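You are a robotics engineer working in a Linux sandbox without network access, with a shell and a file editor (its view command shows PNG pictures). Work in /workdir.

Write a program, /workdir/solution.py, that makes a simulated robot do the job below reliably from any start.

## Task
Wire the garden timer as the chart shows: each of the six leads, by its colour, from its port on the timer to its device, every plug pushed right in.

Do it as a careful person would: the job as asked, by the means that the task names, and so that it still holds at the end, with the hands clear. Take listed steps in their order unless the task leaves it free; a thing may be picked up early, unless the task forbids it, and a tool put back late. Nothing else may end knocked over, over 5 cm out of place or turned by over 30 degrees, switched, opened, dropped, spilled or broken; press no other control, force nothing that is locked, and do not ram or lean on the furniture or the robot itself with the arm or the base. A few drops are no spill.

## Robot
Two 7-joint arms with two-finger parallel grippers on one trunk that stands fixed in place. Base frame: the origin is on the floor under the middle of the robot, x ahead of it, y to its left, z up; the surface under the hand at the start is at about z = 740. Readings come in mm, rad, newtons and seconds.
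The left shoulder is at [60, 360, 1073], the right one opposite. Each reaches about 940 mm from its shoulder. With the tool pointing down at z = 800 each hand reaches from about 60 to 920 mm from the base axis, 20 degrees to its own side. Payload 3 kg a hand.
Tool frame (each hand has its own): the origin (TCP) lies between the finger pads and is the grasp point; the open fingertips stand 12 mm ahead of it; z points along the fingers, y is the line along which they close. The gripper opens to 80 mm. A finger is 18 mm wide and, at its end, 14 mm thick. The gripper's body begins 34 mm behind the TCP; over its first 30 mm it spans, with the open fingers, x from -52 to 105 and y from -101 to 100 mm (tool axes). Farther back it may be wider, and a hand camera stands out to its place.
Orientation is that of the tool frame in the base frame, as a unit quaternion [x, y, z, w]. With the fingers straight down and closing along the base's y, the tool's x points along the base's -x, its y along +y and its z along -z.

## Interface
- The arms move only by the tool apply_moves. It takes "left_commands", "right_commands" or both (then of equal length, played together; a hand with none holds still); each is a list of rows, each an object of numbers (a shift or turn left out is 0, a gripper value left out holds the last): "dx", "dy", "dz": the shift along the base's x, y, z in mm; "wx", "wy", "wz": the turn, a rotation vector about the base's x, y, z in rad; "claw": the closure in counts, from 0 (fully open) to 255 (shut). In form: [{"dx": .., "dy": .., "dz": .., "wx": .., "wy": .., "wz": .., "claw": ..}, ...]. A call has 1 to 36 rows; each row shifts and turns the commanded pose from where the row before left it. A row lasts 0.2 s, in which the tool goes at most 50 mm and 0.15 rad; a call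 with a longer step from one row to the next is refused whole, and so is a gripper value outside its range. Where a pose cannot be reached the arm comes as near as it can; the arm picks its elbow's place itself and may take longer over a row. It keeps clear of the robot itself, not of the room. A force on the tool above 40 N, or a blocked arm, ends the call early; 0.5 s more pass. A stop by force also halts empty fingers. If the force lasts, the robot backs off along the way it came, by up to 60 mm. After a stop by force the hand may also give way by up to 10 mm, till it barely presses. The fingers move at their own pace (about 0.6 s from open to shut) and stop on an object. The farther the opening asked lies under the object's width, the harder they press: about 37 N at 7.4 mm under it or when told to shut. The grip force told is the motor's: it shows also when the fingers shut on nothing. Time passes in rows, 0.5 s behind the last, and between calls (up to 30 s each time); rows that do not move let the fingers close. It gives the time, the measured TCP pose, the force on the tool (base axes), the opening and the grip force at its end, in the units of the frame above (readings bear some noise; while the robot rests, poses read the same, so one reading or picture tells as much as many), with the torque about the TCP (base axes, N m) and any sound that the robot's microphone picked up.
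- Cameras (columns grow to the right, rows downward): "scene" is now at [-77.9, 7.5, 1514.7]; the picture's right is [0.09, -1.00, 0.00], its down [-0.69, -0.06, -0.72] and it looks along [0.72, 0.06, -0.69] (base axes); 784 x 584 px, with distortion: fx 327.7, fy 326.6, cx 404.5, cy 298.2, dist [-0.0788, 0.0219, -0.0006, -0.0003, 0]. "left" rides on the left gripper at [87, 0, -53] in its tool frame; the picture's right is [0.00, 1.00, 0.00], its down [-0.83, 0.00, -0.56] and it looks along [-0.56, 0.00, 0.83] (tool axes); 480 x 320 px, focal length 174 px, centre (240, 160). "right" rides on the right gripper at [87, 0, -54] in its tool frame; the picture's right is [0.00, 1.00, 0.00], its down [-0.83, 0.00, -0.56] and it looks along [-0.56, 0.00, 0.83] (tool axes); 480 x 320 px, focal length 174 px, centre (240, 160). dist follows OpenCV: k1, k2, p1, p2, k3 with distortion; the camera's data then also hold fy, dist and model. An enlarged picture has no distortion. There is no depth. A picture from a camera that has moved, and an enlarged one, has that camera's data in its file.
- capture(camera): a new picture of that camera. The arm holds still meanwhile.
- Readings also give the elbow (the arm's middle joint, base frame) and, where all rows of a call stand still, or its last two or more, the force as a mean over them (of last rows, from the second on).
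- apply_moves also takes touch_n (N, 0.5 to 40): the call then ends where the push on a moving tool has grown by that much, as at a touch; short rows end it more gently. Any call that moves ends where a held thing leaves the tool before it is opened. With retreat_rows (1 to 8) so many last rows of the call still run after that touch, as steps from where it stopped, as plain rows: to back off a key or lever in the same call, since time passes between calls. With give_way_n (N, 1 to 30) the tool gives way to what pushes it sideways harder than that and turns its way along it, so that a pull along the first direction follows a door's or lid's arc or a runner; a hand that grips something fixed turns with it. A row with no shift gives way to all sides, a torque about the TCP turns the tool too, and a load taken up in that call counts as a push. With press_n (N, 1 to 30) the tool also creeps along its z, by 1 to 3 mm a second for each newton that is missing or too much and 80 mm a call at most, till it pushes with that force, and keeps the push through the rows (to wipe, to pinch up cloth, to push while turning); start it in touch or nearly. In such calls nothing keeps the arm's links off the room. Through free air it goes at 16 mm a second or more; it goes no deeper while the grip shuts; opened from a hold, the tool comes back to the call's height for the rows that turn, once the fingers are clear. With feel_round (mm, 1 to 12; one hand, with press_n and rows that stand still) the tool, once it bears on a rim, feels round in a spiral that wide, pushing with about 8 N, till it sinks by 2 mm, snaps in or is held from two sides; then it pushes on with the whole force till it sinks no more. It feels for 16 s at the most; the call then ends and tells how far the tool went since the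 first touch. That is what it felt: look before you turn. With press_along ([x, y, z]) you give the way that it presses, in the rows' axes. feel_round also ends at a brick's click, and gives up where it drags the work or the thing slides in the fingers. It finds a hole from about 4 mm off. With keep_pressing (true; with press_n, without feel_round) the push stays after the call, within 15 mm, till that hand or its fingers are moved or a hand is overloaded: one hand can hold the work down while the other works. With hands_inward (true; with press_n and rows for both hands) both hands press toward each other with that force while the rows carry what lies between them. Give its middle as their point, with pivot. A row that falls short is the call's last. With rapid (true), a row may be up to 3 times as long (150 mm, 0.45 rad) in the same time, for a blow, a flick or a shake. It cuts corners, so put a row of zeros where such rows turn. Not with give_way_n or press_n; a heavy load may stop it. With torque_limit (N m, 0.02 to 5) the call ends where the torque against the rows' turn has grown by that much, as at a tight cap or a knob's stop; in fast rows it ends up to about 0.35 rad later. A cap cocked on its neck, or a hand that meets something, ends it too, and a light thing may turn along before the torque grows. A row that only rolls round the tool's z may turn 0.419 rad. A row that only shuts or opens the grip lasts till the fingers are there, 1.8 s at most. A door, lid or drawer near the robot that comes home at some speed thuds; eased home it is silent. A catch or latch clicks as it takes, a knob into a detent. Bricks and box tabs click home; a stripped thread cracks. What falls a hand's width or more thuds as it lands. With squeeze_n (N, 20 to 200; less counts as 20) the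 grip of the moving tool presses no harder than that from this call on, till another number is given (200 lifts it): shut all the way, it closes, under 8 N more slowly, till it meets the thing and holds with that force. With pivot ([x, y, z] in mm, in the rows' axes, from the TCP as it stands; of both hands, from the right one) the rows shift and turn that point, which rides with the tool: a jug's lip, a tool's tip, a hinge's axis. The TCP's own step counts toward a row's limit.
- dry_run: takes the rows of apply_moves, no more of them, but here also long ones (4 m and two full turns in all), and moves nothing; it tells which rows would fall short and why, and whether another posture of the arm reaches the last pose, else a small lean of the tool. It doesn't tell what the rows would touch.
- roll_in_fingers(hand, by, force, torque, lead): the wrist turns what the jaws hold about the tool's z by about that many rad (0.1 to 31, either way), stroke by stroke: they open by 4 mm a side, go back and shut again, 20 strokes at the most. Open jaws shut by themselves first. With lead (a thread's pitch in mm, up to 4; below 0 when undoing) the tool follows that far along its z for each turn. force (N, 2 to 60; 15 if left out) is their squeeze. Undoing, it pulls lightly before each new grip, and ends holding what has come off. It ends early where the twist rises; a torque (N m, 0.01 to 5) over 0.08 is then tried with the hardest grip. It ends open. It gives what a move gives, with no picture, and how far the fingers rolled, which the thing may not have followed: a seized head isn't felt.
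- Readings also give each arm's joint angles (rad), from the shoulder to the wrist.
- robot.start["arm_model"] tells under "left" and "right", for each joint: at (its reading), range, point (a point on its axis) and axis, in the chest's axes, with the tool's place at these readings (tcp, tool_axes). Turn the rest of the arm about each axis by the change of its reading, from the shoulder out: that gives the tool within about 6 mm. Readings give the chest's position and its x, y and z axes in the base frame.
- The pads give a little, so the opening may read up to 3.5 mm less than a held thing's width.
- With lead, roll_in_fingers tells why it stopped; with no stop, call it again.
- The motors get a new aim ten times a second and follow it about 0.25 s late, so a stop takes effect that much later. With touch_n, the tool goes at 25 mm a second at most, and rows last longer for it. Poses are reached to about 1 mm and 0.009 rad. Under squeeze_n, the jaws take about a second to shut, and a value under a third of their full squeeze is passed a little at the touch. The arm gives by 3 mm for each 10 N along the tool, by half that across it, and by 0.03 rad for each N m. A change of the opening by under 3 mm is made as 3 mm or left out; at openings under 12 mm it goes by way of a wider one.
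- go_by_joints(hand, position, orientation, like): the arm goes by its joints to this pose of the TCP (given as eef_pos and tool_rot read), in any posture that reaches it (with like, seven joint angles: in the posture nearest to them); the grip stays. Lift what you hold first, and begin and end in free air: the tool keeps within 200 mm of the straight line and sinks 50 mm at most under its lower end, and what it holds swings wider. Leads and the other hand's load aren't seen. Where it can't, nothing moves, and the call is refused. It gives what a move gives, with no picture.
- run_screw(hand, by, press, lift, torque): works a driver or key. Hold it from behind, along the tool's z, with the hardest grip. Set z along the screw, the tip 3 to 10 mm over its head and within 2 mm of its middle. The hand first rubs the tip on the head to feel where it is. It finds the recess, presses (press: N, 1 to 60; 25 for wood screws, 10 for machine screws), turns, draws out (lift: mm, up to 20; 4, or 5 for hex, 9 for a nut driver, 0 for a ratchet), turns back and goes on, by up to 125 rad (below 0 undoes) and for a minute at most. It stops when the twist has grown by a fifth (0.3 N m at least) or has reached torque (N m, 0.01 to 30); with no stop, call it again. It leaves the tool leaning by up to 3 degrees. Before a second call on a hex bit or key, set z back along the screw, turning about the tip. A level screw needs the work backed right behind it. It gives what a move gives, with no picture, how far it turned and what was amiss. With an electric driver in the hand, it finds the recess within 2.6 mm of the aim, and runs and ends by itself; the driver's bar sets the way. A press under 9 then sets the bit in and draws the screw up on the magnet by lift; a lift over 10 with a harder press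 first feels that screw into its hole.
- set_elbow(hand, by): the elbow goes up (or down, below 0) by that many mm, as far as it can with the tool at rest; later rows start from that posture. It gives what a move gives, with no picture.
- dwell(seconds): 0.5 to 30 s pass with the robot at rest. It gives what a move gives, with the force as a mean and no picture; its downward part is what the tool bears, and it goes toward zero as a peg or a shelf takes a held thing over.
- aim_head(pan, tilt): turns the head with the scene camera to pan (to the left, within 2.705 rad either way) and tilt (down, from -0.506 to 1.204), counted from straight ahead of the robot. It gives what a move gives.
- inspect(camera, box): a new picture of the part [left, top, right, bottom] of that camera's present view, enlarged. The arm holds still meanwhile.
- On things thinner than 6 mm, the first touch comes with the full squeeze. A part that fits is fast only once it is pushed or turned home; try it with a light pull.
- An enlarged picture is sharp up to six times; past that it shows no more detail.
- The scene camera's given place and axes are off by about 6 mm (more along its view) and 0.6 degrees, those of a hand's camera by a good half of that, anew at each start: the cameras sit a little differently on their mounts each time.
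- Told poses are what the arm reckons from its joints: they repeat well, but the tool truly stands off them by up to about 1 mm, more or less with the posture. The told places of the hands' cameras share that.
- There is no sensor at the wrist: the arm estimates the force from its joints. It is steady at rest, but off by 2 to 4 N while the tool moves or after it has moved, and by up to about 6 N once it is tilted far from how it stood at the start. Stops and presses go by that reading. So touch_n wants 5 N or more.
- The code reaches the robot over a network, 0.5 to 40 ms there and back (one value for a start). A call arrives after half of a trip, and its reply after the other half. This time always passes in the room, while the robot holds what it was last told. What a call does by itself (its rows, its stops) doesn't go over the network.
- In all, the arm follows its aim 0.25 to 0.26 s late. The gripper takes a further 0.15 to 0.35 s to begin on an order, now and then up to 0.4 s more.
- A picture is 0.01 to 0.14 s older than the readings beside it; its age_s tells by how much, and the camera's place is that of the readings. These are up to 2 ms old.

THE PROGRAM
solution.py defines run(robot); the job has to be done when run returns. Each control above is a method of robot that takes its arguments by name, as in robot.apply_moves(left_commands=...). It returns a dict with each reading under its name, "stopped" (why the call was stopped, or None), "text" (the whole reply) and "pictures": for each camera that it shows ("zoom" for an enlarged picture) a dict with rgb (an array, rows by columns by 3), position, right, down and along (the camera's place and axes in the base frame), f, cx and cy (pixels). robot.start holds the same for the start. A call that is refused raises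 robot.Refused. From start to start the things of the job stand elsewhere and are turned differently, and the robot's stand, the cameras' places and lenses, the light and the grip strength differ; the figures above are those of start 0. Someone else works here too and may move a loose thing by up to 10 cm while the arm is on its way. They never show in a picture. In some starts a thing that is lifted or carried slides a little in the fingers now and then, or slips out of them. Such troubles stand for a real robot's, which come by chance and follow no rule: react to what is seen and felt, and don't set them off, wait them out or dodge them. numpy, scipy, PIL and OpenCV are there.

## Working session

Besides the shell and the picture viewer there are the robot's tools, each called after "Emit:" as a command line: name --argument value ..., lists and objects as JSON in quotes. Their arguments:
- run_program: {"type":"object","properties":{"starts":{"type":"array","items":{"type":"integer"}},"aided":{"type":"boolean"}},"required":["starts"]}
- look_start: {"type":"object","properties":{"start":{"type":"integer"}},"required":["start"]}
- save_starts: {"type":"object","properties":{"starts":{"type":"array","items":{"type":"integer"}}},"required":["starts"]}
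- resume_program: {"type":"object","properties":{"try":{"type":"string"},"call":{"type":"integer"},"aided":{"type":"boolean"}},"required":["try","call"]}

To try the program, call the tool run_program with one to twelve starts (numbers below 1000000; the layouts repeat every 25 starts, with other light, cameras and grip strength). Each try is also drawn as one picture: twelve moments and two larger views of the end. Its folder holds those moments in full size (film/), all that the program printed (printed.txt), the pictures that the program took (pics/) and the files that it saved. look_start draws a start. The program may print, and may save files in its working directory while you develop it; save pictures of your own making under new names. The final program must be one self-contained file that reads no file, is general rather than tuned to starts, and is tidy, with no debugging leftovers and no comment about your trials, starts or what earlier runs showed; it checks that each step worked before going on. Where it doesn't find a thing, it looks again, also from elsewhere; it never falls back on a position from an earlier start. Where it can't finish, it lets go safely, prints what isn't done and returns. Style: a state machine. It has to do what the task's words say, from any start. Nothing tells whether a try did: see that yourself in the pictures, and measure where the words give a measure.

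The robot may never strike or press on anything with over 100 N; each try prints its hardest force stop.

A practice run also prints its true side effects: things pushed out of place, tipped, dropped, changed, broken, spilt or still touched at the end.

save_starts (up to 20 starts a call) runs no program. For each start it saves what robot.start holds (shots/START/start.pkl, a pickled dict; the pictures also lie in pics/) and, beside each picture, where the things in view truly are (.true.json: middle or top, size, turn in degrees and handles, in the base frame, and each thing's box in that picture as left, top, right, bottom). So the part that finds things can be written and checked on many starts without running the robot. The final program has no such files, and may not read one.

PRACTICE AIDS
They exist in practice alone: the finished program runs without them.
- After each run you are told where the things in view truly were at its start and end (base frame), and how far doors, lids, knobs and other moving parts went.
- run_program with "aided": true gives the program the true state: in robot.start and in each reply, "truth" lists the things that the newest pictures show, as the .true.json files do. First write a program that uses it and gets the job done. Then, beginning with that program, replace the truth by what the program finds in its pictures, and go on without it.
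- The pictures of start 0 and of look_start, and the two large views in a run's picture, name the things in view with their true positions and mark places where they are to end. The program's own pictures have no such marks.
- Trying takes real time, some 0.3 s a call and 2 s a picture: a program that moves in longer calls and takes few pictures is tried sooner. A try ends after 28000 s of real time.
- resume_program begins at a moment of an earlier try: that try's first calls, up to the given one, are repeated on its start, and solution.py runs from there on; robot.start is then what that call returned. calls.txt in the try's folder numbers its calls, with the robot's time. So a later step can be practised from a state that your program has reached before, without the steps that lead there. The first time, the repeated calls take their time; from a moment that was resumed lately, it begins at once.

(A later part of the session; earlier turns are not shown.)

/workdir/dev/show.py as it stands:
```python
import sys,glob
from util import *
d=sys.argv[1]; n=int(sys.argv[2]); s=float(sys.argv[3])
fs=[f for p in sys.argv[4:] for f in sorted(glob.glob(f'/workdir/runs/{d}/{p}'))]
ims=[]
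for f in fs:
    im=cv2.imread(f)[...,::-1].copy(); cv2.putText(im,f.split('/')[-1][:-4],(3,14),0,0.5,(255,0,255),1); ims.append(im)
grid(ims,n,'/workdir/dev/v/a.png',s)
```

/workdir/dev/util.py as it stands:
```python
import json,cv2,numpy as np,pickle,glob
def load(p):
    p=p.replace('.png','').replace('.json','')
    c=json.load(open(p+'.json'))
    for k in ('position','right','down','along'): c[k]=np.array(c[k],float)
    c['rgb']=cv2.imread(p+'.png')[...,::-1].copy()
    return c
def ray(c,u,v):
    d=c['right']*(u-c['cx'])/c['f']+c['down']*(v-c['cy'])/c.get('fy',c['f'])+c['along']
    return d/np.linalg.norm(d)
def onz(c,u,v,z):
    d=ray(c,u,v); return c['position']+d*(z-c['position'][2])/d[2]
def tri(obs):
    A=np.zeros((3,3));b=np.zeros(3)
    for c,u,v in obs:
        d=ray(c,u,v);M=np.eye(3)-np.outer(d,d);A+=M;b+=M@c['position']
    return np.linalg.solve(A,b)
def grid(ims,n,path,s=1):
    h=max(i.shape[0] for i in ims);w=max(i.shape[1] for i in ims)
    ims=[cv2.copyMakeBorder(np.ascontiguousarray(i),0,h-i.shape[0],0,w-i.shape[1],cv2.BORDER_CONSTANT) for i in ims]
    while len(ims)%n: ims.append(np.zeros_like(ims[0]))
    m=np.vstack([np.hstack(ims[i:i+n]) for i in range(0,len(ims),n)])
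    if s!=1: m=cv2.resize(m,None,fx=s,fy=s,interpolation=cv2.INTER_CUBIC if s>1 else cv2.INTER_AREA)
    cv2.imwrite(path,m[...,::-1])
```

```bash
cd /workdir; cut -c1-220 runs/015_start4/log.txt | head -150
```

```text
#0 t3 3s find_board  
#4 t22 19s calibrate [776.3, -49.9, 738.7] 0.02 top TableTop(front=-251.0, left=600.0, right=-598.0) 
#34 t24 6s survey R1 in 0  | gre(-146,-22,6 h106 0.86) gre(-111,-98,9 h92 0.76) yel(-154,180,6 h-89 0.97) yel(-186,114,6 h-89 0.95) red(-89,43,6 h-93 0.88) red(-53,106,6 h-93 0.87) blu(-226,-41,6 h91 0.99) blu(-192,-105,
#44 t24 1s choose yellow->HEDGE left cost 2.0/1.5 direct [-154.3, 184.9, 14.0, -88.7, 16.0, 0.0] plug [-154.2, 179.6, 6.0] h-89 p0 s0.97 cover bla<gre2 
#44 t34 5s approach yellow->HEDGE left cost 3.8/1.8 direct [-153.9, 184.2, 14.0, -89.0, 15.8, 0.0] plug [-153.8, 179.0, 6.2] h-89 p-0 s1.00 
      stopped: stopped in row 11 (left hand): the force on the tool changed by as much as was asked; the commanded pose now l
#50 t40 5s take [-152.8, 184.4, 15.7, -89.5, 15.8, 0.0] gap 11.0 F [0.0, 0.5, 2.7]  
#54 t44 9s lift [-153.2, 192.8, 82.0, -89.5, 15.8, 0.0] gap 11.0 F [0.2, 0.6, 2.4]  
#55 t51 27s bring [-106.3, 326.7, 75.4, -0.3, 16.2, 0.2] gap 11.0 F [0.1, -0.8, 1.3]  
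#56 t56 17s insert [-33.3, 325.1, 58.0, 0.2, 15.7, -0.0] gap 11.0 F [-0.0, -0.8, 1.0]  
#58 t68 31s push [-13.8, 324.6, 55.1, 0.1, 15.2, -0.0] gap 11.0 F [-6.4, -2.0, -1.0] (12.4,0) (6.8,2) (3.5,14) (-1.1,14) (-2.3,27) (-3.6,27) (-4.7,27) (-5.8,27) (-7.0,27) yel325:0.96/-0.4 
#68 t71 4s let_go  
#70 t74 7s survey R2 in 1 yel325:1.00/-2.5 | gre(-145,-22,6 h107 0.86) gre(-111,-98,9 h92 0.76) yel(34,341,6 h-0 0.98) red(-53,106,6 h-93 0.87) red(-89,43,6 h-93 0.86) blu(-226,-41,6 h91 0.99) blu(-192,-105,6 h91 0.99) w
#81 t74 0s choose yellow->ZONE 2 left cost 10.5/2.0 CABLE [-193.5, 189.5, 12.0, -84.0, 0.0, 0.0] cover whi<yel2 bla<gre2 
#81 t83 5s approach yellow->ZONE 2 left cost 12.4/2.0 CABLE [-193.0, 189.5, 12.0, -84.0, 0.0, 0.0] 
      stopped: stopped in row 12 (left hand): the force on the tool changed by as much as was asked; the commanded pose now l
#87 t90 5s take [-192.5, 189.1, 13.9, -84.2, 0.4, 0.1] gap 2.5 F [0.2, 0.5, 1.0]  
#91 t93 6s draw_out [-197.2, 238.4, 58.2, -84.2, 0.4, 0.1] gap 2.5 F [-1.1, -0.4, 0.8]  
#92 t103 16s lay_out [-208.9, 220.5, 18.5, -0.3, 0.1, -0.2] gap 2.5 F [1.0, 0.2, 1.6]  
#94 t106 3s let_go  
#96 t108 8s survey R3 in 1 yel325:1.00/-2.4 | gre(-145,-23,6 h106 0.87) gre(-111,-98,6 h92 0.77) yel(-156,208,6 h1 0.98) red(-89,43,6 h-93 0.88) red(-52,106,6 h-93 0.86) blu(-226,-41,6 h91 0.99) blu(-192,-105,6 h91 0.98)
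#107 t108 1s choose yellow->ZONE 2 left cost 0.7/0.7 direct [-161.0, 207.9, 14.0, 0.5, 16.0, 0.0] plug [-155.7, 208.0, 6.0] h1 p0 s0.98 cover whi<yel2 bla<gre2 
#107 t117 5s approach yellow->ZONE 2 left cost 1.4/0.7 direct [-160.7, 208.0, 14.0, 0.6, 15.7, 0.0] plug [-155.7, 208.0, 6.9] h1 p-0 s1.00 
      stopped: stopped in row 10 (left hand): the force on the tool changed by as much as was asked; the commanded pose now l
#113 t124 4s take [-160.8, 208.0, 15.5, 0.3, 15.6, -0.0] gap 11.0 F [0.4, 1.0, 1.4]  
#117 t127 6s lift [-169.1, 208.7, 80.7, 0.3, 15.6, -0.0] gap 11.0 F [-0.2, 0.0, 1.5]  
#118 t135 13s bring [-104.7, 55.5, 74.2, 0.2, 16.0, -0.1] gap 11.0 F [0.5, 0.1, 1.5]  
#119 t140 9s insert [-33.2, 54.3, 56.3, -0.0, 16.2, -0.1] gap 11.0 F [-0.6, -0.6, 1.5]  
#121 t148 9s push [-19.6, 53.9, 56.2, -0.3, 15.7, 0.3] gap 11.0 F [-4.7, -1.4, -0.1] (12.5,1) (6.5,2) (1.1,8) (-1.0,24) (-1.1,29) yel54:0.95/1.2 
#127 t151 2s let_go  
#129 t154 9s survey R4 in 2 yel325:1.00/-2.2 yel54:1.00/-2.0 | gre(-146,-22,6 h106 0.87) gre(-111,-98,6 h92 0.77) red(-89,43,6 h-93 0.83) red(-53,106,6 h-93 0.81) blu(-226,-41,6 h91 0.99) blu(-192,-105,6 h91 0.98) whi(-9
#141 t154 1s choose blue->ZONE 4 right cost 1.0/0.7 direct [-191.8, -110.5, 14.0, 91.2, 16.0, 0.0] plug [-191.9, -105.2, 6.0] h91 p0 s0.98 cover red<yel3 whi<yel2 bla<gre2 
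#141 t164 5s approach blue->ZONE 4 right cost 1.7/0.7 direct [-191.3, -109.8, 13.9, 91.1, 14.7, 0.0] plug [-191.4, -104.9, 6.7] h91 p-1 s1.00 
      stopped: stopped in row 11 (right hand): the force on the tool changed by as much as was asked; the commanded pose now 
#147 t170 3s take [-190.8, -109.6, 15.4, 90.9, 14.6, 0.0] gap 10.8 F [-0.6, 1.1, 0.1]  
#151 t174 6s lift [-191.1, -117.4, 80.5, 90.8, 16.1, -0.1] gap 10.8 F [-1.6, 1.3, -2.6]  
#152 t180 11s bring [-104.8, -17.6, 75.3, 0.2, 15.7, 0.2] gap 10.8 F [-1.8, 0.4, 0.2]  
#153 t185 9s insert [-32.9, -18.0, 56.3, -0.0, 16.0, -0.1] gap 10.8 F [-2.4, -0.9, -2.4]  
#155 t195 13s push [-12.2, -18.0, 56.0, -0.0, 15.6, -0.1] gap 10.8 F [-2.8, 0.0, -2.3] (12.5,2) (6.3,3) (2.4,13) (-1.7,17) (-3.3,24) (-5.8,23) (-8.2,22) blu-18:0.98/-0.7 
#163 t198 2s let_go  
#165 t201 9s survey R5 in 3 yel325:1.00/-2.3 yel54:1.00/-2.1 blu-18:1.00/-2.3 | gre(-145,-23,6 h107 0.87) gre(-110,-97,9 h90 0.60) red(-89,43,6 h-93 0.84) red(-52,106,6 h-93 0.82) blu(-235,-27,6 h57 1.00) whi(-91,225,6 h
#177 t201 0s choose blue->BEANS right cost 0.8/0.8 direct [-238.1, -32.3, 14.5, 57.2, 22.0, 0.0] plug [-234.6, -26.9, 6.0] h57 p0 s1.00 cover gre<blu2 red<yel3,whi1 whi<yel2 bla<gre2,blu2 
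#177 t210 5s approach blue->BEANS right cost 1.6/0.8 direct [-237.8, -31.9, 14.5, 57.1, 21.4, 0.0] plug [-234.5, -26.8, 6.5] h57 p-1 s1.00 
      stopped: stopped in row 10 (right hand): the force on the tool changed by as much as was asked; the commanded pose now 
#183 t216 4s take [-237.4, -31.8, 16.1, 57.1, 21.9, 0.2] gap 11.0 F [-1.9, -0.8, 0.8]  
#187 t220 6s lift [-242.0, -39.0, 81.6, 57.2, 22.2, -0.0] gap 11.0 F [-1.7, 0.7, 0.3]  
#188 t231 21s bring [-107.1, 171.0, 76.0, 0.2, 22.5, -0.0] gap 11.0 F [-0.2, 1.2, 0.3]  
#190 t236 9s insert [-33.6, 167.5, 57.7, -0.1, 22.6, 9.3] gap 11.0 F [-0.1, -0.7, -2.6]  
#192 t244 10s push [-19.3, 167.7, 56.4, 0.4, 22.6, 9.0] gap 11.0 F [-1.6, 4.8, -1.9] (12.2,0) (6.6,4) (2.8,13) (-1.3,17) (-2.1,31) blu169:0.87/2.4 
#198 t248 2s let_go  
#200 t251 10s survey R6 in 4 yel325:1.00/-2.2 blu169:1.00/-2.1 yel54:1.00/-1.8 blu-18:1.00/-1.9 | gre(-145,-25,6 h108 0.83) gre(-110,-98,6 h92 0.79) red(-89,43,6 h-93 0.85) red(-53,106,6 h-92 0.80) whi(-91,225,6 h-74 0.9
#213 t251 1s choose green->None right cost 9.0/4.0 BEND [-64.6, -293.5, 12.0, 23.6, 0.0, 0.0] cover gre<blu1 red<yel3,blu3 whi<yel2 bla<gre2,blu1 
#213 t260 5s approach green->None right cost 13.0/4.0 BEND [-64.8, -293.1, 12.0, 23.6, 0.0, 0.0] 
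      stopped: stopped in row 10 (right hand): the force on the tool changed by as much as was asked; the commanded pose now 
#219 t266 8s take [-64.4, -293.6, 17.0, 23.5, -0.0, 0.0] gap 2.5 F [-1.0, -0.6, 2.5]  
#223 t273 13s draw_out [-119.3, -418.2, 106.0, 23.5, 0.0, 0.1] gap 2.2 F [-1.1, 1.6, 0.4]  
#224 t307 53s lay_out [-306.7, -504.0, 26.6, -82.6, -0.1, -0.1] gap 2.2 F [-1.3, 0.0, -1.0]  
#229 t310 4s let_go  
#231 t313 11s survey R7 in 4 yel325:1.00/-2.1 blu169:1.00/-2.1 yel54:1.00/-1.9 blu-18:1.00/-2.0 | gre(-140,-467,6 h-5 0.97) gre(-80,-535,6 h18 0.97) red(-89,43,6 h-93 0.85) red(-52,106,6 h-92 0.80) whi(-91,225,9 h-74 0.9
#244 t313 0s choose green->ZONE 1 right cost 6.6/4.1 direct [-91.1, -538.0, 14.0, 17.5, 16.0, 0.0] plug [-80.3, -534.6, 6.0] h18 p0 s0.97 cover red<yel3,blu3,whi1 whi<yel2 bla<blu1 
#244 t322 5s approach green->ZONE 1 right cost 7.4/0.8 direct [-84.6, -536.0, 13.9, 17.2, 14.6, 0.0] plug [-80.0, -534.5, 7.0] h17 p-1 s1.00 
      stopped: stopped in row 11 (right hand): the force on the tool changed by as much as was asked; the commanded pose now 
#250 t329 3s take [-84.4, -536.4, 15.5, 17.2, 14.4, -0.3] gap 10.8 F [-1.1, 0.8, -1.2]  
#254 t332 5s lift [-104.7, -538.9, 80.5, 17.1, 15.8, 0.2] gap 10.8 F [-0.5, -1.4, 0.0]  
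#255 t360 42s bring [-103.8, 91.0, 80.3, -0.2, 15.9, 0.3] gap 10.8 F [0.9, -0.9, 0.5]  
#259 t365 10s insert [-32.4, 89.3, 56.6, 0.2, 15.7, 0.2] gap 10.8 F [-1.7, 0.8, -2.0]  
#261 t374 12s push [-14.4, 89.9, 55.9, 0.2, 15.6, 0.3] gap 10.8 F [-4.0, 3.5, -2.5] (12.0,2) (6.2,3) (0.8,10) (-1.3,22) (-3.8,24) (-6.0,23) gre90:0.97/-1.0 
#268 t377 2s let_go  
#270 t382 10s survey R8 in 5 yel325:1.00/-2.4 blu169:1.00/-2.5 gre90:1.00/-2.8 yel54:1.00/-2.3 blu-18:1.00/-2.4 | gre(34,92,6 h0 1.00) red(-89,44,6 h-93 0.83) red(-52,106,6 h-92 0.75) whi(-90,225,6 h-74 0.93) whi(-68,304
#284 t382 1s choose green->LAWN right cost 10.6/2.1 CABLE [-149.3, -300.6, 12.0, -90.0, 0.0, 0.0] cover red<yel3,blu3,whi1,gre1 whi<yel2 bla<blu1 
#284 t392 5s approach green->LAWN right cost 12.6/2.0 CABLE [-148.8, -300.6, 12.0, -90.0, 0.0, 0.0] 
      stopped: stopped in row 10 (right hand): the force on the tool changed by as much as was asked; the commanded pose now 
#290 t398 5s take [-149.5, -299.9, 13.7, -89.9, -0.2, -0.3] gap 5.2 F [-0.9, 1.8, -1.2]  
#294 t402 6s draw_out [-149.3, -251.2, 59.1, -89.9, -0.2, -0.3] gap 5.0 F [-0.2, 1.6, -1.2]  
#295 t412 17s lay_out [-195.2, -139.8, 16.4, -0.5, 0.3, 0.3] gap 5.0 F [-1.3, 1.8, -0.8]  
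#297 t414 3s let_go  
#299 t417 9s survey R9 in 5 yel325:1.00/-2.3 blu169:1.00/-2.2 gre90:1.00/-2.6 yel54:1.00/-2.0 blu-18:1.00/-2.2 | gre(34,92,6 h-0 1.00) red(-52,106,6 h-92 0.75) red(-89,44,6 h-93 0.70) whi(-91,225,6 h-74 0.91) whi(-68,304
#312 t417 1s choose green->LAWN right cost 10.5/2.0 CABLE [-202.7, -136.3, 12.0, -36.0, 0.0, 0.0] cover red<gre2,yel2,blu3 whi<yel2 bla<gre1,blu1 
#312 t426 5s approach green->LAWN right cost 12.5/2.0 CABLE [-203.3, -137.1, 12.0, -36.0, 0.0, 0.0] 
      stopped: stopped in row 11 (right hand): the force on the tool changed by as much as was asked; the commanded pose now 
#318 t432 4s take [-202.6, -137.8, 13.7, -36.2, 0.1, 0.0] gap 2.2 F [-0.7, 2.4, 0.8]  
#322 t436 5s draw_out [-200.5, -107.3, 58.5, -36.2, 0.1, 0.0] gap 2.2 F [0.2, 0.1, -1.1]  
#323 t445 16s lay_out [-200.3, -20.8, 17.8, -44.7, 0.1, -0.1] gap 2.2 F [-0.3, -0.1, 1.6]  
#325 t448 6s let_go  
#327 t451 9s survey R10 in 5 yel325:1.00/-2.1 blu169:1.00/-1.9 gre90:1.00/-2.4 yel54:1.00/-1.9 blu-18:1.00/-1.9 | gre(34,92,6 h-0 1.00) red(-53,106,6 h-92 0.75) red(-89,43,6 h-93 0.75) whi(-91,225,9 h-74 0.93) whi(-68,30
#340 t451 1s choose green->LAWN right cost 12.3/6.3 CABLE [-116.4, 24.2, 34.3, 66.0, 0.0, 0.0] plug [33.6, 92.1, 6.0] h-0 p0 s1.00 cover red<yel2,blu3,gre1 whi<yel2 bla<gre1,blu1 
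#340 t461 5s approach green->LAWN right cost 18.2/5.9 CABLE [-120.5, 15.0, 31.5, 60.0, 0.0, 0.0] plug [33.6, 92.1, 6.0] h-0 p0 s1.00 
#346 t467 5s take [-120.8, 15.0, 28.9, 60.1, -0.0, -0.3] gap 2.2 F [-2.3, 0.3, -0.2]  
      stopped: stopped in row 8 (right hand): the force on the tool changed by as much as was asked; the commanded pose now l
#350 t469 4s draw_out [-127.1, 1.6, 46.7, 60.1, 0.2, -0.4] gap 2.2 F [5.8, 6.1, -0.5]  !!! the green lead was held up: stopped in row 8 (right hand): the force on the tool changed by as much as was asked; the commanded p
      stopped: stopped in row 7 (right hand): the force on the tool changed by as much as was asked; the commanded pose now l
#351 t471 5s recover  
#352 t475 9s let_go  
#354 t478 8s survey R11 in 5 yel325:1.00/-2.2 blu169:1.00/-2.2 gre90:0.94/-1.9 yel54:1.00/-2.1 blu-18:1.00/-2.1 | gre(33,91,6 h3 0.99) red(-89,43,6 h-92 0.81) red(-53,106,6 h-93 0.72) whi(-91,224,6 h-74 0.92) whi(-68,304
#367 t478 0s choose green->LAWN right cost 12.7/6.7 CABLE [-112.3, 32.2, 40.4, 51.4, 0.0, 0.0] plug [33.0, 91.2, 6.0] h3 p0 s0.99 cover red<yel3,blu3,whi1,gre1 whi<yel2 bla<blu1 
#367 t487 4s approach green->LAWN right cost 20.9/8.2 CABLE [-111.5, 31.5, 40.8, 51.4, 0.0, 0.0] plug [33.0, 91.2, 6.0] h3 p0 s0.99 
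#373 t494 5s take [-111.2, 31.2, 38.0, 51.4, -0.0, 0.0] gap 2.5 F [-1.1, 0.2, 0.3]  
      stopped: stopped in row 7 (right hand): the force on the tool changed by as much as was asked; the commanded pose now l
#377 t496 4s draw_out [-114.5, 27.0, 57.0, 51.4, 0.5, -0.2] gap 2.5 F [3.6, 5.1, -1.8]  !!! the green lead was held up: stopped in row 7 (right hand): the force on the tool changed by as much as was asked; the commanded 
      stopped: stopped in row 8 (right hand): the force on the tool changed by as much as was asked; the commanded pose now l
#378 t498 5s recover  
#379 t502 7s let_go  
#381 t505 9s survey R12 in 5 yel325:1.00/-2.3 blu169:1.00/-2.2 gre90:0.98/-1.9 yel54:1.00/-2.1 blu-18:1.00/-2.2 | gre(33,91,6 h3 0.99) red(-89,43,6 h-93 0.83) red(-53,107,6 h-93 0.72) whi(-91,224,6 h-74 0.91) whi(-68,304
#394 t505 1s choose green->LAWN left cost 12.2/6.2 CABLE [-61.0, 79.7, 51.0, 39.1, 0.0, 0.0] plug [33.0, 91.3, 6.0] h3 p0 s0.99 cover red<yel3,blu3,gre1 whi<yel2 bla<blu1 
#394 t514 4s approach green->LAWN left cost 12.2/6.2 CABLE [-61.0, 79.7, 51.0, 39.1, 0.0, 0.0] plug [33.0, 91.3, 6.0] h3 p0 s0.99 !!! the fingers have no room at the green lead
#400 t514 0s recover  
#400 t516 1s let_go  
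#402 t520 9s survey R13 in 5 yel325:1.00/-2.2 blu169:1.00/-2.1 gre90:1.00/-1.7 yel54:1.00/-2.0 blu-18:1.00/-2.1 | gre(33,91,6 h3 0.99) red(-89,43,6 h-93 0.83) red(-53,106,6 h-92 0.72) whi(-91,224,6 h-74 0.92) whi(-68,304
#415 t520 1s choose green->LAWN right cost 14.5/8.5 CABLE [-131.6, -3.2, 23.7, 69.0, 8.0, 0.0] plug [33.0, 91.3, 6.0] h3 p0 s0.99 cover red<yel3,blu3,gre1 whi<yel2 bla<blu1 
#415 t530 5s approach green->LAWN right cost 24.7/6.2 CABLE [-121.9, 15.0, 33.3, 57.0, 0.0, 0.0] plug [33.0, 91.3, 6.0] h3 p0 s0.99 
#421 t536 5s take [-121.2, 15.4, 30.6, 57.2, 0.0, 0.3] gap 2.2 F [-1.9, -2.0, 0.1]  
      stopped: stopped in row 6 (right hand): the force on the tool changed by as much as was asked; the commanded pose now l
#425 t538 3s draw_out [-124.6, 8.9, 45.6, 57.1, 0.2, 0.3] gap 2.5 F [4.4, 5.9, -1.4]  !!! the green lead was held up: stopped in row 6 (right hand): the force on the tool changed by as much as was asked; the commanded po
#426 t540 4s recover  
#427 t544 9s let_go  
#429 t547 9s survey R14 in 5 yel325:1.00/-2.3 blu169:1.00/-2.1 gre90:0.98/-1.4 yel54:1.00/-1.9 blu-18:1.00/-2.0 | gre(33,91,6 h3 0.99) red(-89,43,6 h-93 0.81) red(-53,106,6 h-92 0.71) whi(-91,224,6 h-74 0.91) whi(-68,304
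#442 t547 1s choose green->LAWN right cost 14.4/8.4 CABLE [-130.5, -2.1, 27.8, 75.1, 0.0, 0.0] plug [32.8, 91.4, 6.0] h3 p0 s0.99 cover red<yel3,blu3,gre1 whi<yel2 bla<blu1 
#442 t557 5s approach green->LAWN right cost 23.2/8.8 CABLE [-129.8, -2.3, 26.5, 75.1, 0.0, 0.0] plug [32.8, 91.4, 6.0] h3 p0 s0.99 
#448 t563 7s take [-129.5, -2.9, 25.1, 75.0, -0.0, 0.3] gap 2.5 F [-2.7, 1.2, 0.3]  
      stopped: stopped in row 8 (right hand): the force on the tool changed by as much as was asked; the commanded pose now l
#452 t566 6s draw_out [-131.7, -17.5, 43.7, 75.0, 0.7, -0.1] gap 2.5 F [3.9, 5.8, 0.5]  !!! the green lead was held up: stopped in row 8 (right hand): the force on the tool changed by as much as was asked; the commanded 
#453 t567 6s recover  
#454 t571 9s let_go  
#456 t575 9s survey R15 in 5 yel325:1.00/-2.2 blu169:1.00/-2.3 gre90:1.00/-1.2 yel54:1.00/-2.1 blu-18:1.00/-2.3 | gre(32,91,6 h3 0.98) red(-89,43,6 h-93 0.79) red(-52,106,6 h-92 0.73) whi(-91,225,6 h-74 0.91) whi(-68,304
#469 t575 1s choose green->LAWN right cost 14.7/6.2 CABLE [-243.0, -6.6, 16.6, 132.0, 0.0, 0.0] cover red<yel3,blu3,gre1 whi<yel2 bla<blu1 
#469 t586 5s approach green->LAWN right cost 19.8/5.1 CABLE [-243.6, -7.1, 12.0, 132.0, 0.0, 0.0] 
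      stopped: stopped in row 10 (right hand): the force on the tool changed by as much as was asked; the commanded pose now 
#475 t591 6s take [-243.2, -7.2, 17.1, 131.9, -0.1, -0.0] gap 14.2 F [-2.1, 0.9, 2.3]  !!! the fingers met something beside the green lead
#478 t591 0s recover  
#478 t594 4s let_go  
#480 t598 10s survey R16 in 5 yel325:1.00/-2.4 blu169:1.00/-2.2 gre90:1.00/-1.3 yel54:1.00/-1.9 blu-18:1.00/-2.1 | gre(32,91,6 h3 0.98) red(-89,43,6 h-93 0.80) red(-53,107,6 h-93 0.75) whi(-91,225,6 h-74 0.93) whi(-68,30
#493 t598 1s choose black->None right cost 7.0/2.0 BEND [-85.0, -311.4, 12.0, -9.3, 0.0, 0.0] cover red<yel3,blu3,whi1,gre1 whi<yel2 bla<blu1 
#493 t607 4s approach black->None right cost 8.8/1.8 BEND [-84.9, -310.4, 12.0, -9.3, 0.0, 0.0] 
      stopped: stopped in row 11 (right hand): the force on the tool changed by as much as was asked; the commanded pose now 
#499 t614 5s take [-84.9, -310.9, 13.6, -9.2, 0.4, -0.1] gap 2.2 F [-2.7, 0.5, -1.3]  
#503 t621 11s draw_out [-118.7, -437.5, 104.2, -9.2, 0.4, -0.1] gap 2.2 F [0.5, 0.8, 1.1]  
#504 t653 48s lay_out [-304.7, -504.1, 24.9, -87.8, 0.1, -0.1] gap 2.2 F [-1.7, -0.7, 0.6]  
#509 t656 3s let_go  
#511 t660 9s survey R17 in 5 yel325:1.00/-2.2 blu169:1.00/-2.1 gre90:1.00/-1.2 yel54:1.00/-2.1 blu-18:1.00/-2.1 | gre(32,91,6 h3 0.98) red(-89,43,6 h-93 0.80) red(-53,106,6 h-92 0.73) whi(-91,225,6 h-74 0.92) whi(-68,304
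#524 t660 0s choose black->POWER right cost 2.0/0.8 direct [-88.5, -452.3, 14.0, -36.1, 16.0, 0.0] plug [-84.3, -455.4, 6.0] h-36 p0 s0.98 cover red<yel3,blu3,gre1 whi<yel2 
#524 t669 5s approach black->POWER right cost 2.8/0.8 direct [-87.8, -452.2, 14.0, -36.2, 15.6, 0.0] plug [-83.6, -455.2, 6.2] h-36 p-0 s0.99 
      stopped: stopped in row 11 (right hand): the force on the tool changed by as much as was asked; the commanded pose now 
#530 t676 4s take [-87.7, -452.3, 15.7, -36.4, 15.9, 0.0] gap 10.8 F [0.5, 1.5, 0.5]  
#534 t679 6s lift [-103.7, -447.8, 81.8, -36.5, 16.3, 0.3] gap 10.8 F [1.8, 0.9, 0.1]  
#535 t695 27s bring [-103.5, -88.0, 74.2, 0.1, 16.3, -0.1] gap 10.8 F [0.4, -0.0, -1.2]  
#538 t700 7s insert [-32.9, -90.3, 57.6, -0.1, 16.2, 0.2] gap 10.8 F [-1.4, -0.5, 0.7]  
#540 t716 20s push [-104.3, -90.8, 73.8, 0.0, 16.2, 0.2] gap 10.8 F [0.3, 0.8, -0.8] (12.3,1) (6.3,3) (2.3,15) (-1.4,19) (-2.2,25) (-3.9,25) (-6.1,24) bla-90:0.60/-0.2 
#550 t722 9s lay_down [-109.1, -109.6, 16.0, -0.2, 16.2, -0.3] gap 10.8 F [0.7, 1.8, 1.9]  
#552 t724 2s let_go  
#554 t726 9s survey R18 in 5 yel325:1.00/-2.4 blu169:1.00/-2.3 gre90:1.00/-1.4 yel54:1.00/-2.3 blu-18:1.00/-2.5 | gre(-194,-59,6 h-39 0.76) red(-89,43,6 h-93 0.80) red(-52,106,6 h-92 0.73) whi(-90,225,6 h-74 0.90) whi(-6
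```

```bash
cd /workdir; sed -i 's/abs(float(s.split(\x27\/\x27)\[1\])+.5)>1.5/abs(float(s.split(\x27\/\x27)[1])+2.2)>0.9/' dev/brief.sh; dev/brief.sh 015_start4 | tail -n +17 | cut -c1-260; dev/brief.sh 015_start2 | cut -c1-220
```

```text
#456 R15 in 5 gre90:1.00/-1.2 green->LAWN right 14.7/6.2 CABLE [-243,-6,16,132,0,0] ~5.1C !take:the fingers met something beside the green lead
#480 R16 in 5 gre90:1.00/-1.3 black->None right 7.0/2.0 BEND [-85,-311,12,-9,0,0] ~1.8B draw_out lay_out
#511 R17 in 5 gre90:1.00/-1.2 black->POWER right 2.0/0.8 direct [-88,-452,14,-36,16,0] ~0.8d P(-6.1,24)0.60/-0.2 lay_down
#554 R18 in 5  black->POWER right 0.8/0.8 direct [-112,-110,14,19,16,0] ~0.8d P(-1.7,29)0.31/-0.2
#589 R19 in 6 gre90:1.00/-1.1 black->24 V right 0.7/0.7 direct [-112,-474,14,-67,16,0] ~0.8d P(-7.8,23)0.50/-1.4 lay_down
#632 R20 in 6 gre90:1.00/-1.2 black->24 V right 0.8/0.8 direct [-91,-179,14,-0,16,0] ~0.8d P(-1.8,29)0.15/2.1
#668 R21 in 7 gre90:1.00/-1.0 white->None left 7.0/2.0 BEND [-128,415,12,-122,0,0] ~1.8B draw_out lay_out
#700 R22 in 7 gre90:1.00/-1.1 white->RAIN left 2.7/0.8 direct [-106,516,14,15,16,0] ~0.7d P(-7.4,26)0.59/6.8 lay_down
#745 R23 in 7 gre90:1.00/-1.2 white->SENSOR right 11.4/0.9 direct [-153,-150,14,-42,16,0] ~0.7d P(-2.0,29)0.81/3.3
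#782 R24 in 8 gre90:1.00/-1.2 white->RAIN right 1.0/1.0 direct [-174,104,14,121,17,0] ~0.8d P(-6.9,28)0.85/1.9
#823 R25 in 9 gre90:1.00/-1.3 whi-325:1.00/-1.3 red->None left 13.9/8.9 BEND [-62,310,13,15,8,0] ~7.4B !take:the left hand doesn't reach the red lead
#848 R26 in 9 yel325:1.00/-1.0 gre90:1.00/-1.2 red->None left 17.4/8.4 BEND [-62,311,13,9,8,0] ~7.2B !take:the fingers met something beside the red lead
#874 R27 in 9 yel325:1.00/-0.9 gre90:1.00/-1.2 whi-325:1.00/-1.3 red->None left 21.2/8.2 BEND [-62,311,13,15,8,0] ~7.8B !take:the fingers met something beside the red lead
#900 R28 in 9 yel325:0.99/-0.8 gre90:1.00/-1.2 whi-325:1.00/-1.2 red->None left 24.3/7.3 BEND [-66,310,13,21,8,0] ~7.2B !take:the fingers met something beside the red lead
#926 R29 in 9 yel325:1.00/-0.7 gre90:1.00/-1.1 red->ZONE 3 left 28.5/9.2 RELAY [-55,112,17,-92,0,15] !approach:the fingers have no room at the red lead
#949 R30 in 9 yel325:1.00/-0.7 gre90:1.00/-1.3 red->None left 29.1/8.1 BEND [-61,312,13,15,8,0] ~7.8B !take:the fingers met something beside the red lead
#975 R31 in 9 yel325:1.00/-0.6 gre90:1.00/-1.1 red->ZONE 3 left 32.3/9.0 RELAY [-55,112,17,-92,0,15] ~10.8R lay_down
#1005 R32 in 9 yel325:1.00/-1.1 whi-325:1.00/-1.3 red->None left 7.5/2.5 BEND [-87,270,12,-141,0,0] ~2.6B draw_out lay_out
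#1038 R33 in 9 yel325:1.00/-1.2 gre90:1.00/-1.3 green->LAWN right 11.7/5.7 CABLE [-99,48,44,37,0,0] ~5.6C draw_out !draw_out:the green lead was held up: stopped in row 6 (right hand): t
#1067 R34 in 9 yel325:1.00/-1.1 gre90:1.00/-1.1 bla-90:1.00/-1.3 whi-325:1.00/-0.9 green->LAWN left 11.9/5.9 CABLE [-24,89,50,3,16,0] ~4.9C draw_out !draw_out:the green lead was held up: stopped in row 5 (left hand): th
#1096 R35 in 9 yel325:1.00/-0.8 gre90:1.00/-0.2 green->LAWN left 13.3/7.3 CABLE [-82,64,46,33,0,0] ~5.5C draw_out !draw_out:the green lead was held up: stopped in row 7 (left hand): th
#1125 R36 in 9 yel325:1.00/-1.0 gre90:1.00/0.4 green->LAWN left 14.3/8.3 CABLE [-79,68,46,32,0,0] ~5.4C draw_out !draw_out:the green lead was held up: stopped in row 7 (left hand): th
#1154 R37 in 9 yel325:1.00/-1.0 gre90:1.00/1.5 whi-325:1.00/-1.1 green->LAWN left 4.3/4.3 direct [-195,-58,14,-37,16,0] ~3.0d P(-4.9,29)0.93/0.1
#1196 R38 in 10 yel325:1.00/-1.0 gre90:1.00/1.5 red->ZONE 3 left 2.7/1.2 direct [-52,467,14,-7,16,0] ~0.8d P(-7.7,25)0.97/0.4
#1237 R39 in 11 yel325:0.99/-0.9 gre90:1.00/1.7 whi-325:1.00/-1.3 red->ROSES left 3.2/3.2 RELAY [-147,403,14,80,16,0] ~3.2R lay_down
#1268 R40 in 11 yel325:1.00/-1.2 gre90:1.00/1.3 red->ROSES right 10.6/4.6 CABLE [-42,18,51,0,0,0] ~4.7C draw_out !draw_out:the red lead was held up: stopped in row 5 (right hand): the
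#1297 R41 in 11 yel325:1.00/-1.0 gre90:1.00/1.4 red->ROSES right 11.3/5.3 CABLE [-67,18,55,-4,0,0] ~5.2C draw_out !draw_out:the red lead was held up: stopped in row 4 (right hand): the
#1326 R42 in 11 yel325:1.00/-1.1 gre90:1.00/1.3 red18:0.89/-1.3 red->ROSES right 10.7/4.7 CABLE [-28,18,50,-0,0,0] ~5.0C !take:the fingers stand 10.8 mm apart on the red lead
#1353 R43 in 11 yel325:1.00/-0.8 gre90:1.00/1.6 red18:0.73/-1.1 whi-325:1.00/-1.3 red->ROSES right 11.0/5.0 CABLE [-88,23,41,-12,0,0] ~5.0C draw_out !draw_out:the red lead was held up: stopped in row 7 (right hand): the
#1382 R44 in 11 yel325:1.00/-1.1 gre90:1.00/1.4 red18:0.61/-0.9 whi-325:1.00/-1.3 red->ROSES right 11.1/5.1 CABLE [-106,26,37,-12,0,0] ~5.1C draw_out lay_out
#1413 R45 in 10 yel325:1.00/-0.8 gre90:1.00/1.5 red18:0.00/3.0
== 015_start2

#34 R1 in 0  yellow->ZONE 2 left 0.8/0.8 direct [-190,77,14,-87,16,0] ~0.8d P(-7.4,23)0.99/1.0
#68 R2 in 1 yel54:0.94/-0.9 yellow->HEDGE left 1.5/1.5 direct [-143,130,14,-31,16,0] ~3.2d P(-1.4,30)0.98/-0.7
#103 R3 in 2 yel54:1.00/-0.2 black->None right 7.3/2.3 BEND [-52,-316,13,-17,8,0] ~2.3B draw_out lay_out
#134 R4 in 2 yel54:1.00/-0.4 black->POWER right 2.0/0.8 direct [-80,-449,14,-34,16,0] ~0.8d P(-2.4,29)0.39/1.2
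#171 R5 in 3 yel54:1.00/-0.6 black->24 V right 0.8/0.8 direct [-110,-477,14,-69,16,0] ~0.8d P(-2.3,31)0.10/4.4
#207 R6 in 4 yel54:1.00/-0.5 white->None left 6.8/1.8 BEND [-154,400,12,17,0,0] ~1.7B draw_out lay_out
#238 R7 in 4 yel54:1.00/-0.4 bla-90:1.00/-1.3 white->SENSOR left 8.2/3.3 RELAY [-86,461,14,29,16,0] ~3.3R lay_down
#267 R8 in 4 yel54:1.00/-0.5 white->SENSOR right 2.8/0.9 direct [-125,240,14,-13,16,0] ~0.9d P(-2.2,32)0.58/2.5
#305 R9 in 5 yel54:1.00/-0.6 white->RAIN right 0.8/0.8 direct [-163,74,14,88,16,0] ~0.8d P(-2.2,30)0.77/1.9
#341 R10 in 6 yel54:1.00/-0.4 bla-90:1.00/-1.3 red->None left 6.9/1.9 BEND [-81,388,12,0,0,0] ~1.9B draw_out lay_out
#374 R11 in 6 yel54:1.00/-0.8 red->ZONE 3 left 3.2/1.4 direct [-133,537,14,0,16,0] ~0.7d P(-2.1,29)0.99/-1.3
#412 R12 in 7 yel54:1.00/-0.3 red18:1.00/-0.9 whi-54:1.00/-0.8 bla-90:1.00/-1.2 red->ROSES left 3.3/3.3 RELAY [-84,414,13,65,8,0] ~3.3R lay_down
#442 R13 in 7 yel54:1.00/-0.4 red18:1.00/-0.9 whi-54:1.00/-0.9 bla-90:1.00/-1.3 red->ROSES right 0.9/0.9 direct [-109,242,14,-0,16,0] ~0.9d P(-2.7,29)0.98/0.6
#480 R14 in 8 yel325:1.00/-1.2 yel54:1.00/-0.4 red18:1.00/-0.9 whi-54:1.00/-1.0 blue->None right 8.7/3.7 BEND [-173,-354,12,9,0,0] ~3.1B !take:the fingers stand 0.0 mm apart on the blue lead
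#506 R15 in 8 yel54:1.00/-0.4 red18:1.00/-1.1 whi-54:1.00/-0.9 green->None right 8.0/3.0 BEND [-179,-337,12,0,0,0] ~3.0B draw_out lay_out
#538 R16 in 8 yel54:1.00/-0.6 red18:1.00/-1.1 whi-54:1.00/-0.9 green->ZONE 1 right 3.7/1.6 direct [-151,-533,14,-4,16,0] ~0.8d P(-1.2,30)0.97/1.2
#577 R17 in 9 yel54:1.00/-0.4 red18:1.00/-1.2 whi-54:1.00/-1.0 green->LAWN right 3.9/3.9 RELAY [-144,-306,14,-77,16,0] ~3.9R !take:the fingers met something beside the green lead
#603 R18 in 9 yel54:1.00/-0.5 red18:1.00/-1.1 whi-54:1.00/-1.0 green->LAWN right 8.0/4.0 RELAY [-144,-305,14,-78,16,0] ~3.9R !take:the fingers met something beside the green lead
#629 R19 in 9 yel54:1.00/-0.4 red18:1.00/-0.9 whi-54:1.00/-1.2 green->LAWN right 9.1/3.1 CABLE [-152,-270,12,-78,0,0] ~2.6C draw_out lay_out
#660 R20 in 9 gre90:1.00/-1.1 yel54:1.00/-0.4 red18:1.00/-1.0 whi-54:1.00/-0.9 bla-90:1.00/-1.3 green->LAWN left 0.8/0.8 direct [-157,49,14,0,16,0] ~0.8d P(-8.3,24)1.00/-0.7
#701 R21 in 10 gre90:1.00/-1.3 yel54:1.00/-0.3 red18:1.00/-1.0 whi-54:1.00/-1.1 bla-90:1.00/-1.2 red-247:1.00/-1.3 blue->None right 6.8/1.8 BEND [-182,-370,12,7,0,0] ~1.8B draw_out lay_out
#734 R22 in 10 yel54:1.00/-0.4 red18:1.00/-1.0 whi-54:1.00/-1.1 blue->BEANS right 2.9/0.8 direct [-84,-457,14,-31,16,0] ~0.8d P(-1.3,29)0.99/0.1
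#774 R23 in 11 yel54:1.00/-0.1 red18:1.00/-0.7 whi-54:1.00/-0.7 bla-90:1.00/-1.2 red-247:1.00/-1.3 blue->ZONE 4 right 0.9/0.9 direct [-190,-258,14,-98,-2,0] ~0.7d P(-2.3,29)1.00/-0.3
#813 R24 in 12 yel54:1.00/-0.6 red18:1.00/-1.2 blu-18:1.00/-1.2 whi-54:1.00/-1.1 
```

```bash
cd /workdir/dev; python show.py 015_start4 1 1.0 top01.jpg top10.jpg top25.jpg top40.jpg
```

```text
(no output)
```

View /workdir/dev/v/a.png

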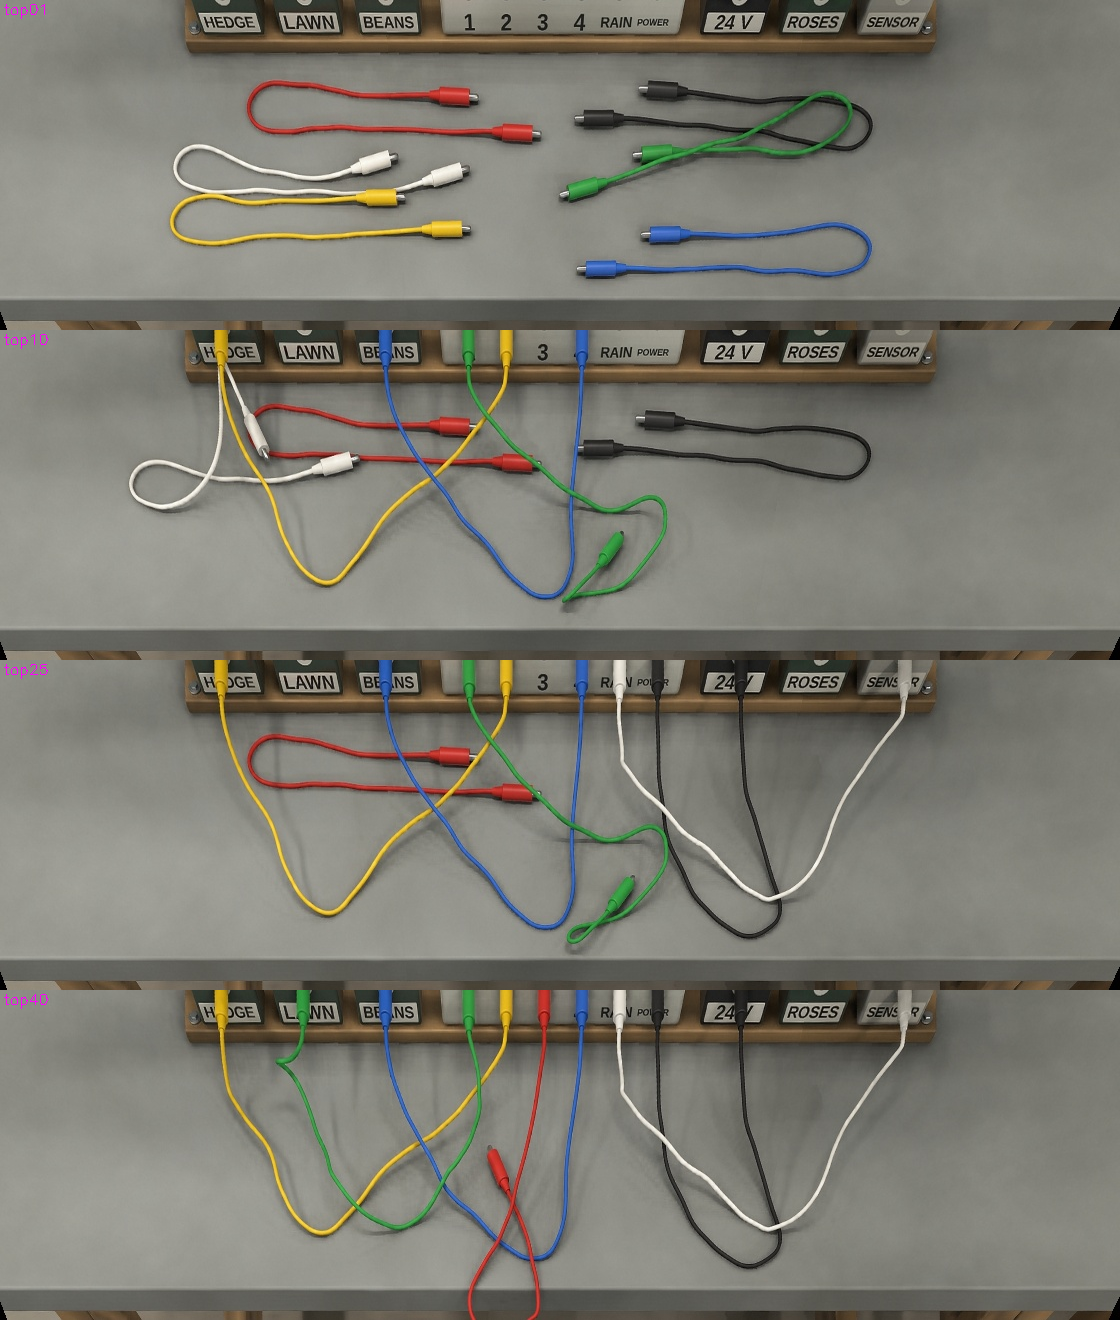

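```bash
cd /workdir/dev; ls ../runs/*/top01.jpg ../shots 2>/dev/null; python - <<'E'
from util import *
import glob
ims=[]
for s in (0,1,2,3,5,7,8,11):
    f=sorted(glob.glob(f'/workdir/runs/*_start{s}/top01.jpg'))
    if f:
        im=cv2.imread(f[-1])[...,::-1].copy()[30:310,90:1030].copy(); cv2.putText(im,str(s),(3,24),0,0.9,(255,0,255),2); ims.append(im)
grid(ims,2,'/workdir/dev/v/a.png',0.85)
E
```

```text
../runs/011_start0/top01.jpg
../runs/012_start0/top01.jpg
../runs/012_start1/top01.jpg
../runs/012_start3/top01.jpg
../runs/013_start3/top01.jpg
../runs/014_start1/top01.jpg
../runs/015_start0/top01.jpg
../runs/015_start2/top01.jpg
../runs/015_start4/top01.jpg

../shots:
0
1
10
11
2
3
4
5
6
7
8
9
```

View /workdir/dev/v/a.png

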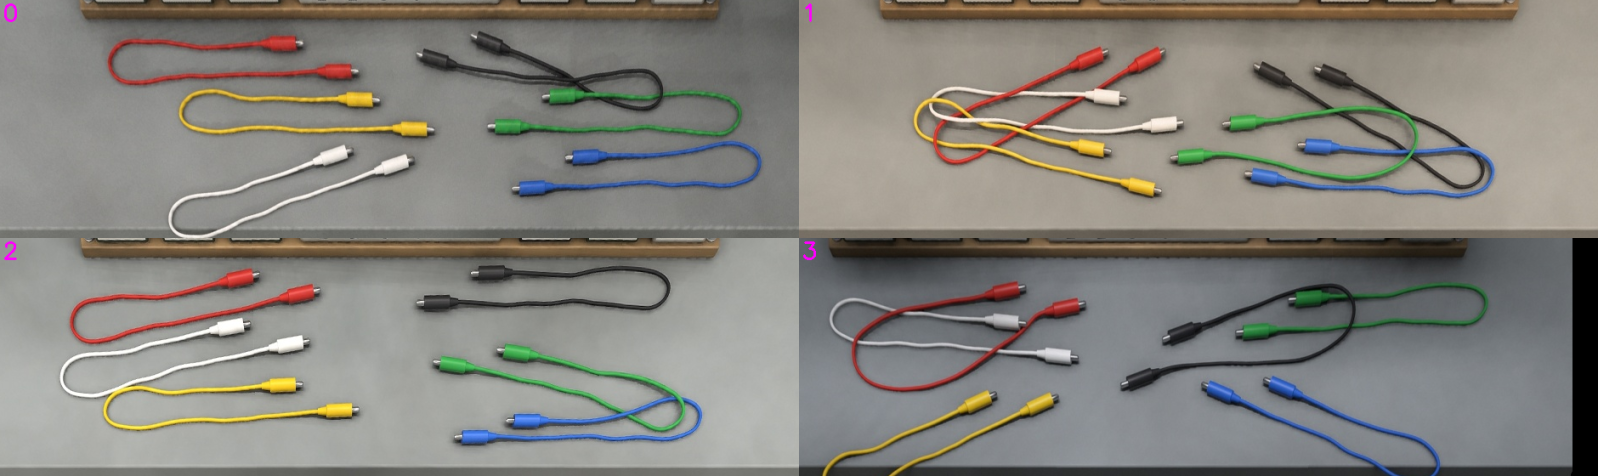

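```bash
cd /workdir; grep -n "stopped on its way" runs/015_start0/log.txt | head -2 | cut -c1-100; n=$(grep -n "stopped on its way" runs/015_start0/log.txt | head -1 | cut -d: -f1); sed -n "$((n-12)),$((n+12))p" runs/015_start0/log.txt | cut -c1-330; ls runs/015_start0 | grep -v -E "^(map|near|push|state|survey|top)"; ls runs/015_start0/film
```

```text
359:#1414 t1782 8s survey  !!! an arm was stopped on its way: stopped in row 15 (left hand): the for
362:#1415 t1786 7s survey  !!! an arm was stopped on its way: stopped in row 7 (left hand): the forc
      stopped: stopped in row 11 (left hand): the force on the tool changed by as much as was asked; the commanded pose now l
#1377 t1727 5s take [-251.1, 83.5, 12.6, -192.1, 0.3, 0.2] gap 1.6 F [-2.4, -0.5, 1.1]  
#1381 t1737 17s draw_out [-124.0, 55.6, 17.4, -192.1, 0.3, 0.2] gap 1.6 F [-1.6, -2.3, 1.3]  
#1383 t1740 6s let_go  
#1385 t1747 16s survey R42 in 9 yel325:1.00/-1.4 blu169:1.00/-2.2 gre90:1.00/-2.4 yel54:1.00/-1.9 blu-18:1.00/-1.4 whi-54:1.00/-1.9 bla-90:1.00/-2.1 bla-169:1.00/-2.2 whi-325:1.00/-2.8 | red(-121,501,6 h13 0.95) red(-169,503,6 h-7 0.75) 
#1400 t1747 0s choose green->LAWN left cost 14.2/5.7 CABLE [-247.2, 40.9, 12.0, -174.0, 0.0, 0.0] cover  
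#1400 t1758 5s approach green->LAWN left cost 20.2/5.9 CABLE [-247.1, 39.9, 12.0, -174.0, 0.0, 0.0] 
      stopped: stopped in row 11 (left hand): the force on the tool changed by as much as was asked; the commanded pose now l
#1406 t1765 6s take [-246.2, 39.3, 12.9, -174.2, 0.4, -0.3] gap 2.3 F [-2.3, -0.9, 1.9]  
#1410 t1775 15s draw_out [-119.2, 52.2, 17.6, -174.2, 0.3, -0.2] gap 2.3 F [-1.2, 0.6, 0.1]  
#1412 t1778 5s let_go  
      stopped: stopped in row 15 (left hand): the force on the tool passed its limit at 44 N (the readings are from after the
#1414 t1782 8s survey  !!! an arm was stopped on its way: stopped in row 15 (left hand): the force on the tool passed its limit at 44 N (the readings are from after the stop); the commanded pose is now the measured one
#1415 t1782 0s recover  
      stopped: stopped in row 7 (left hand): the force on the tool passed its limit at 50 N (the readings are from after the 
#1415 t1786 7s survey  !!! an arm was stopped on its way: stopped in row 7 (left hand): the force on the tool passed its limit at 50 N (the readings are from after the stop); the commanded pose is now the measured one
#1416 t1786 0s recover  
      stopped: stopped in row 6 (left hand): the force on the tool passed its limit at 50 N (the readings are from after the 
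#1416 t1788 4s survey  !!! an arm was stopped on its way: stopped in row 6 (left hand): the force on the tool passed its limit at 50 N (the readings are from after the stop); the commanded pose is now the measured one
#1417 t1788 0s recover  
      stopped: stopped in row 4 (left hand): the force on the tool passed its limit at 52 N (the readings are from after the 
#1417 t1790 4s survey  !!! an arm was stopped on its way: stopped in row 4 (left hand): the force on the tool passed its limit at 52 N (the readings are from after the stop); the commanded pose is now the measured one
#1418 t1790 0s recover  
      stopped: stopped in row 4 (left hand): the force on the tool passed its limit at 53 N (the readings are from after the 
#1418 t1792 3s survey  !!! an arm was stopped on its way: stopped in row 4 (left hand): the force on the tool passed its limit at 53 N (the readings are from after the stop); the commanded pose is now the measured one
calls.txt
film
film.png
log.txt
pics
printed.txt
solution.py
00_0s.png
01_45s.png
02_97s.png
03_161s.png
04_257s.png
05_413s.png
06_638s.png
07_795s.png
08_980s.png
09_1209s.png
10_1500s.png
11_1805s.png
```

```bash
cd /workdir; sed -n '1408,1420p' runs/015_start0/calls.txt | cut -c1-260; tail -3 runs/015_start0/calls.txt | cut -c1-260; tail -8 runs/015_start0/log.txt | cut -c1-200
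```

```text
1408 1761.2 s apply_moves
1409 1764.0 s apply_moves
1410 1765.1 s apply_moves
1411 1771.9 s apply_moves
1412 1774.6 s apply_moves
1413 1775.8 s apply_moves
1414 1777.5 s apply_moves
1415 1782.0 s apply_moves
1416 1786.0 s apply_moves
1417 1788.2 s apply_moves
1418 1790.2 s apply_moves
1419 1792.0 s apply_moves
1420 1793.2 s apply_moves
1441 1805.2 s inspect
1442 1805.3 s inspect
1443 1805.4 s inspect
#1426 t1800 0s recover  
      stopped: stopped in row 3 (left hand): the force on the tool passed its limit at 49 N (the readings are from after the 
#1426 t1801 2s survey  !!! an arm was stopped on its way: stopped in row 3 (left hand): the force on the tool passed its limit at 49 N (the readings are from after the stop); the commanded pose is now
#1427 t1801 0s recover  
      stopped: stopped in row 3 (left hand): the force on the tool passed its limit at 49 N (the readings are from after the 
#1427 t1802 2s survey  !!! an arm was stopped on its way: stopped in row 3 (left hand): the force on the tool passed its limit at 49 N (the readings are from after the stop); the commanded pose is now
#1428 t1802 0s recover  
#1428 t1804 11s survey R57 in 8 yel325:1.00/-1.6 blu169:1.00/-2.3 gre90:0.00/3.0 yel54:1.00/-2.1 blu-18:1.00/-1.8 whi-54:1.00/-2.2 bla-90:1.00/-2.4 bla-169:1.00/-2.4 whi-325:1.00/-2.7 | gre(-209,106,6
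```

View /workdir/runs/015_start0/film/11_1805s.png

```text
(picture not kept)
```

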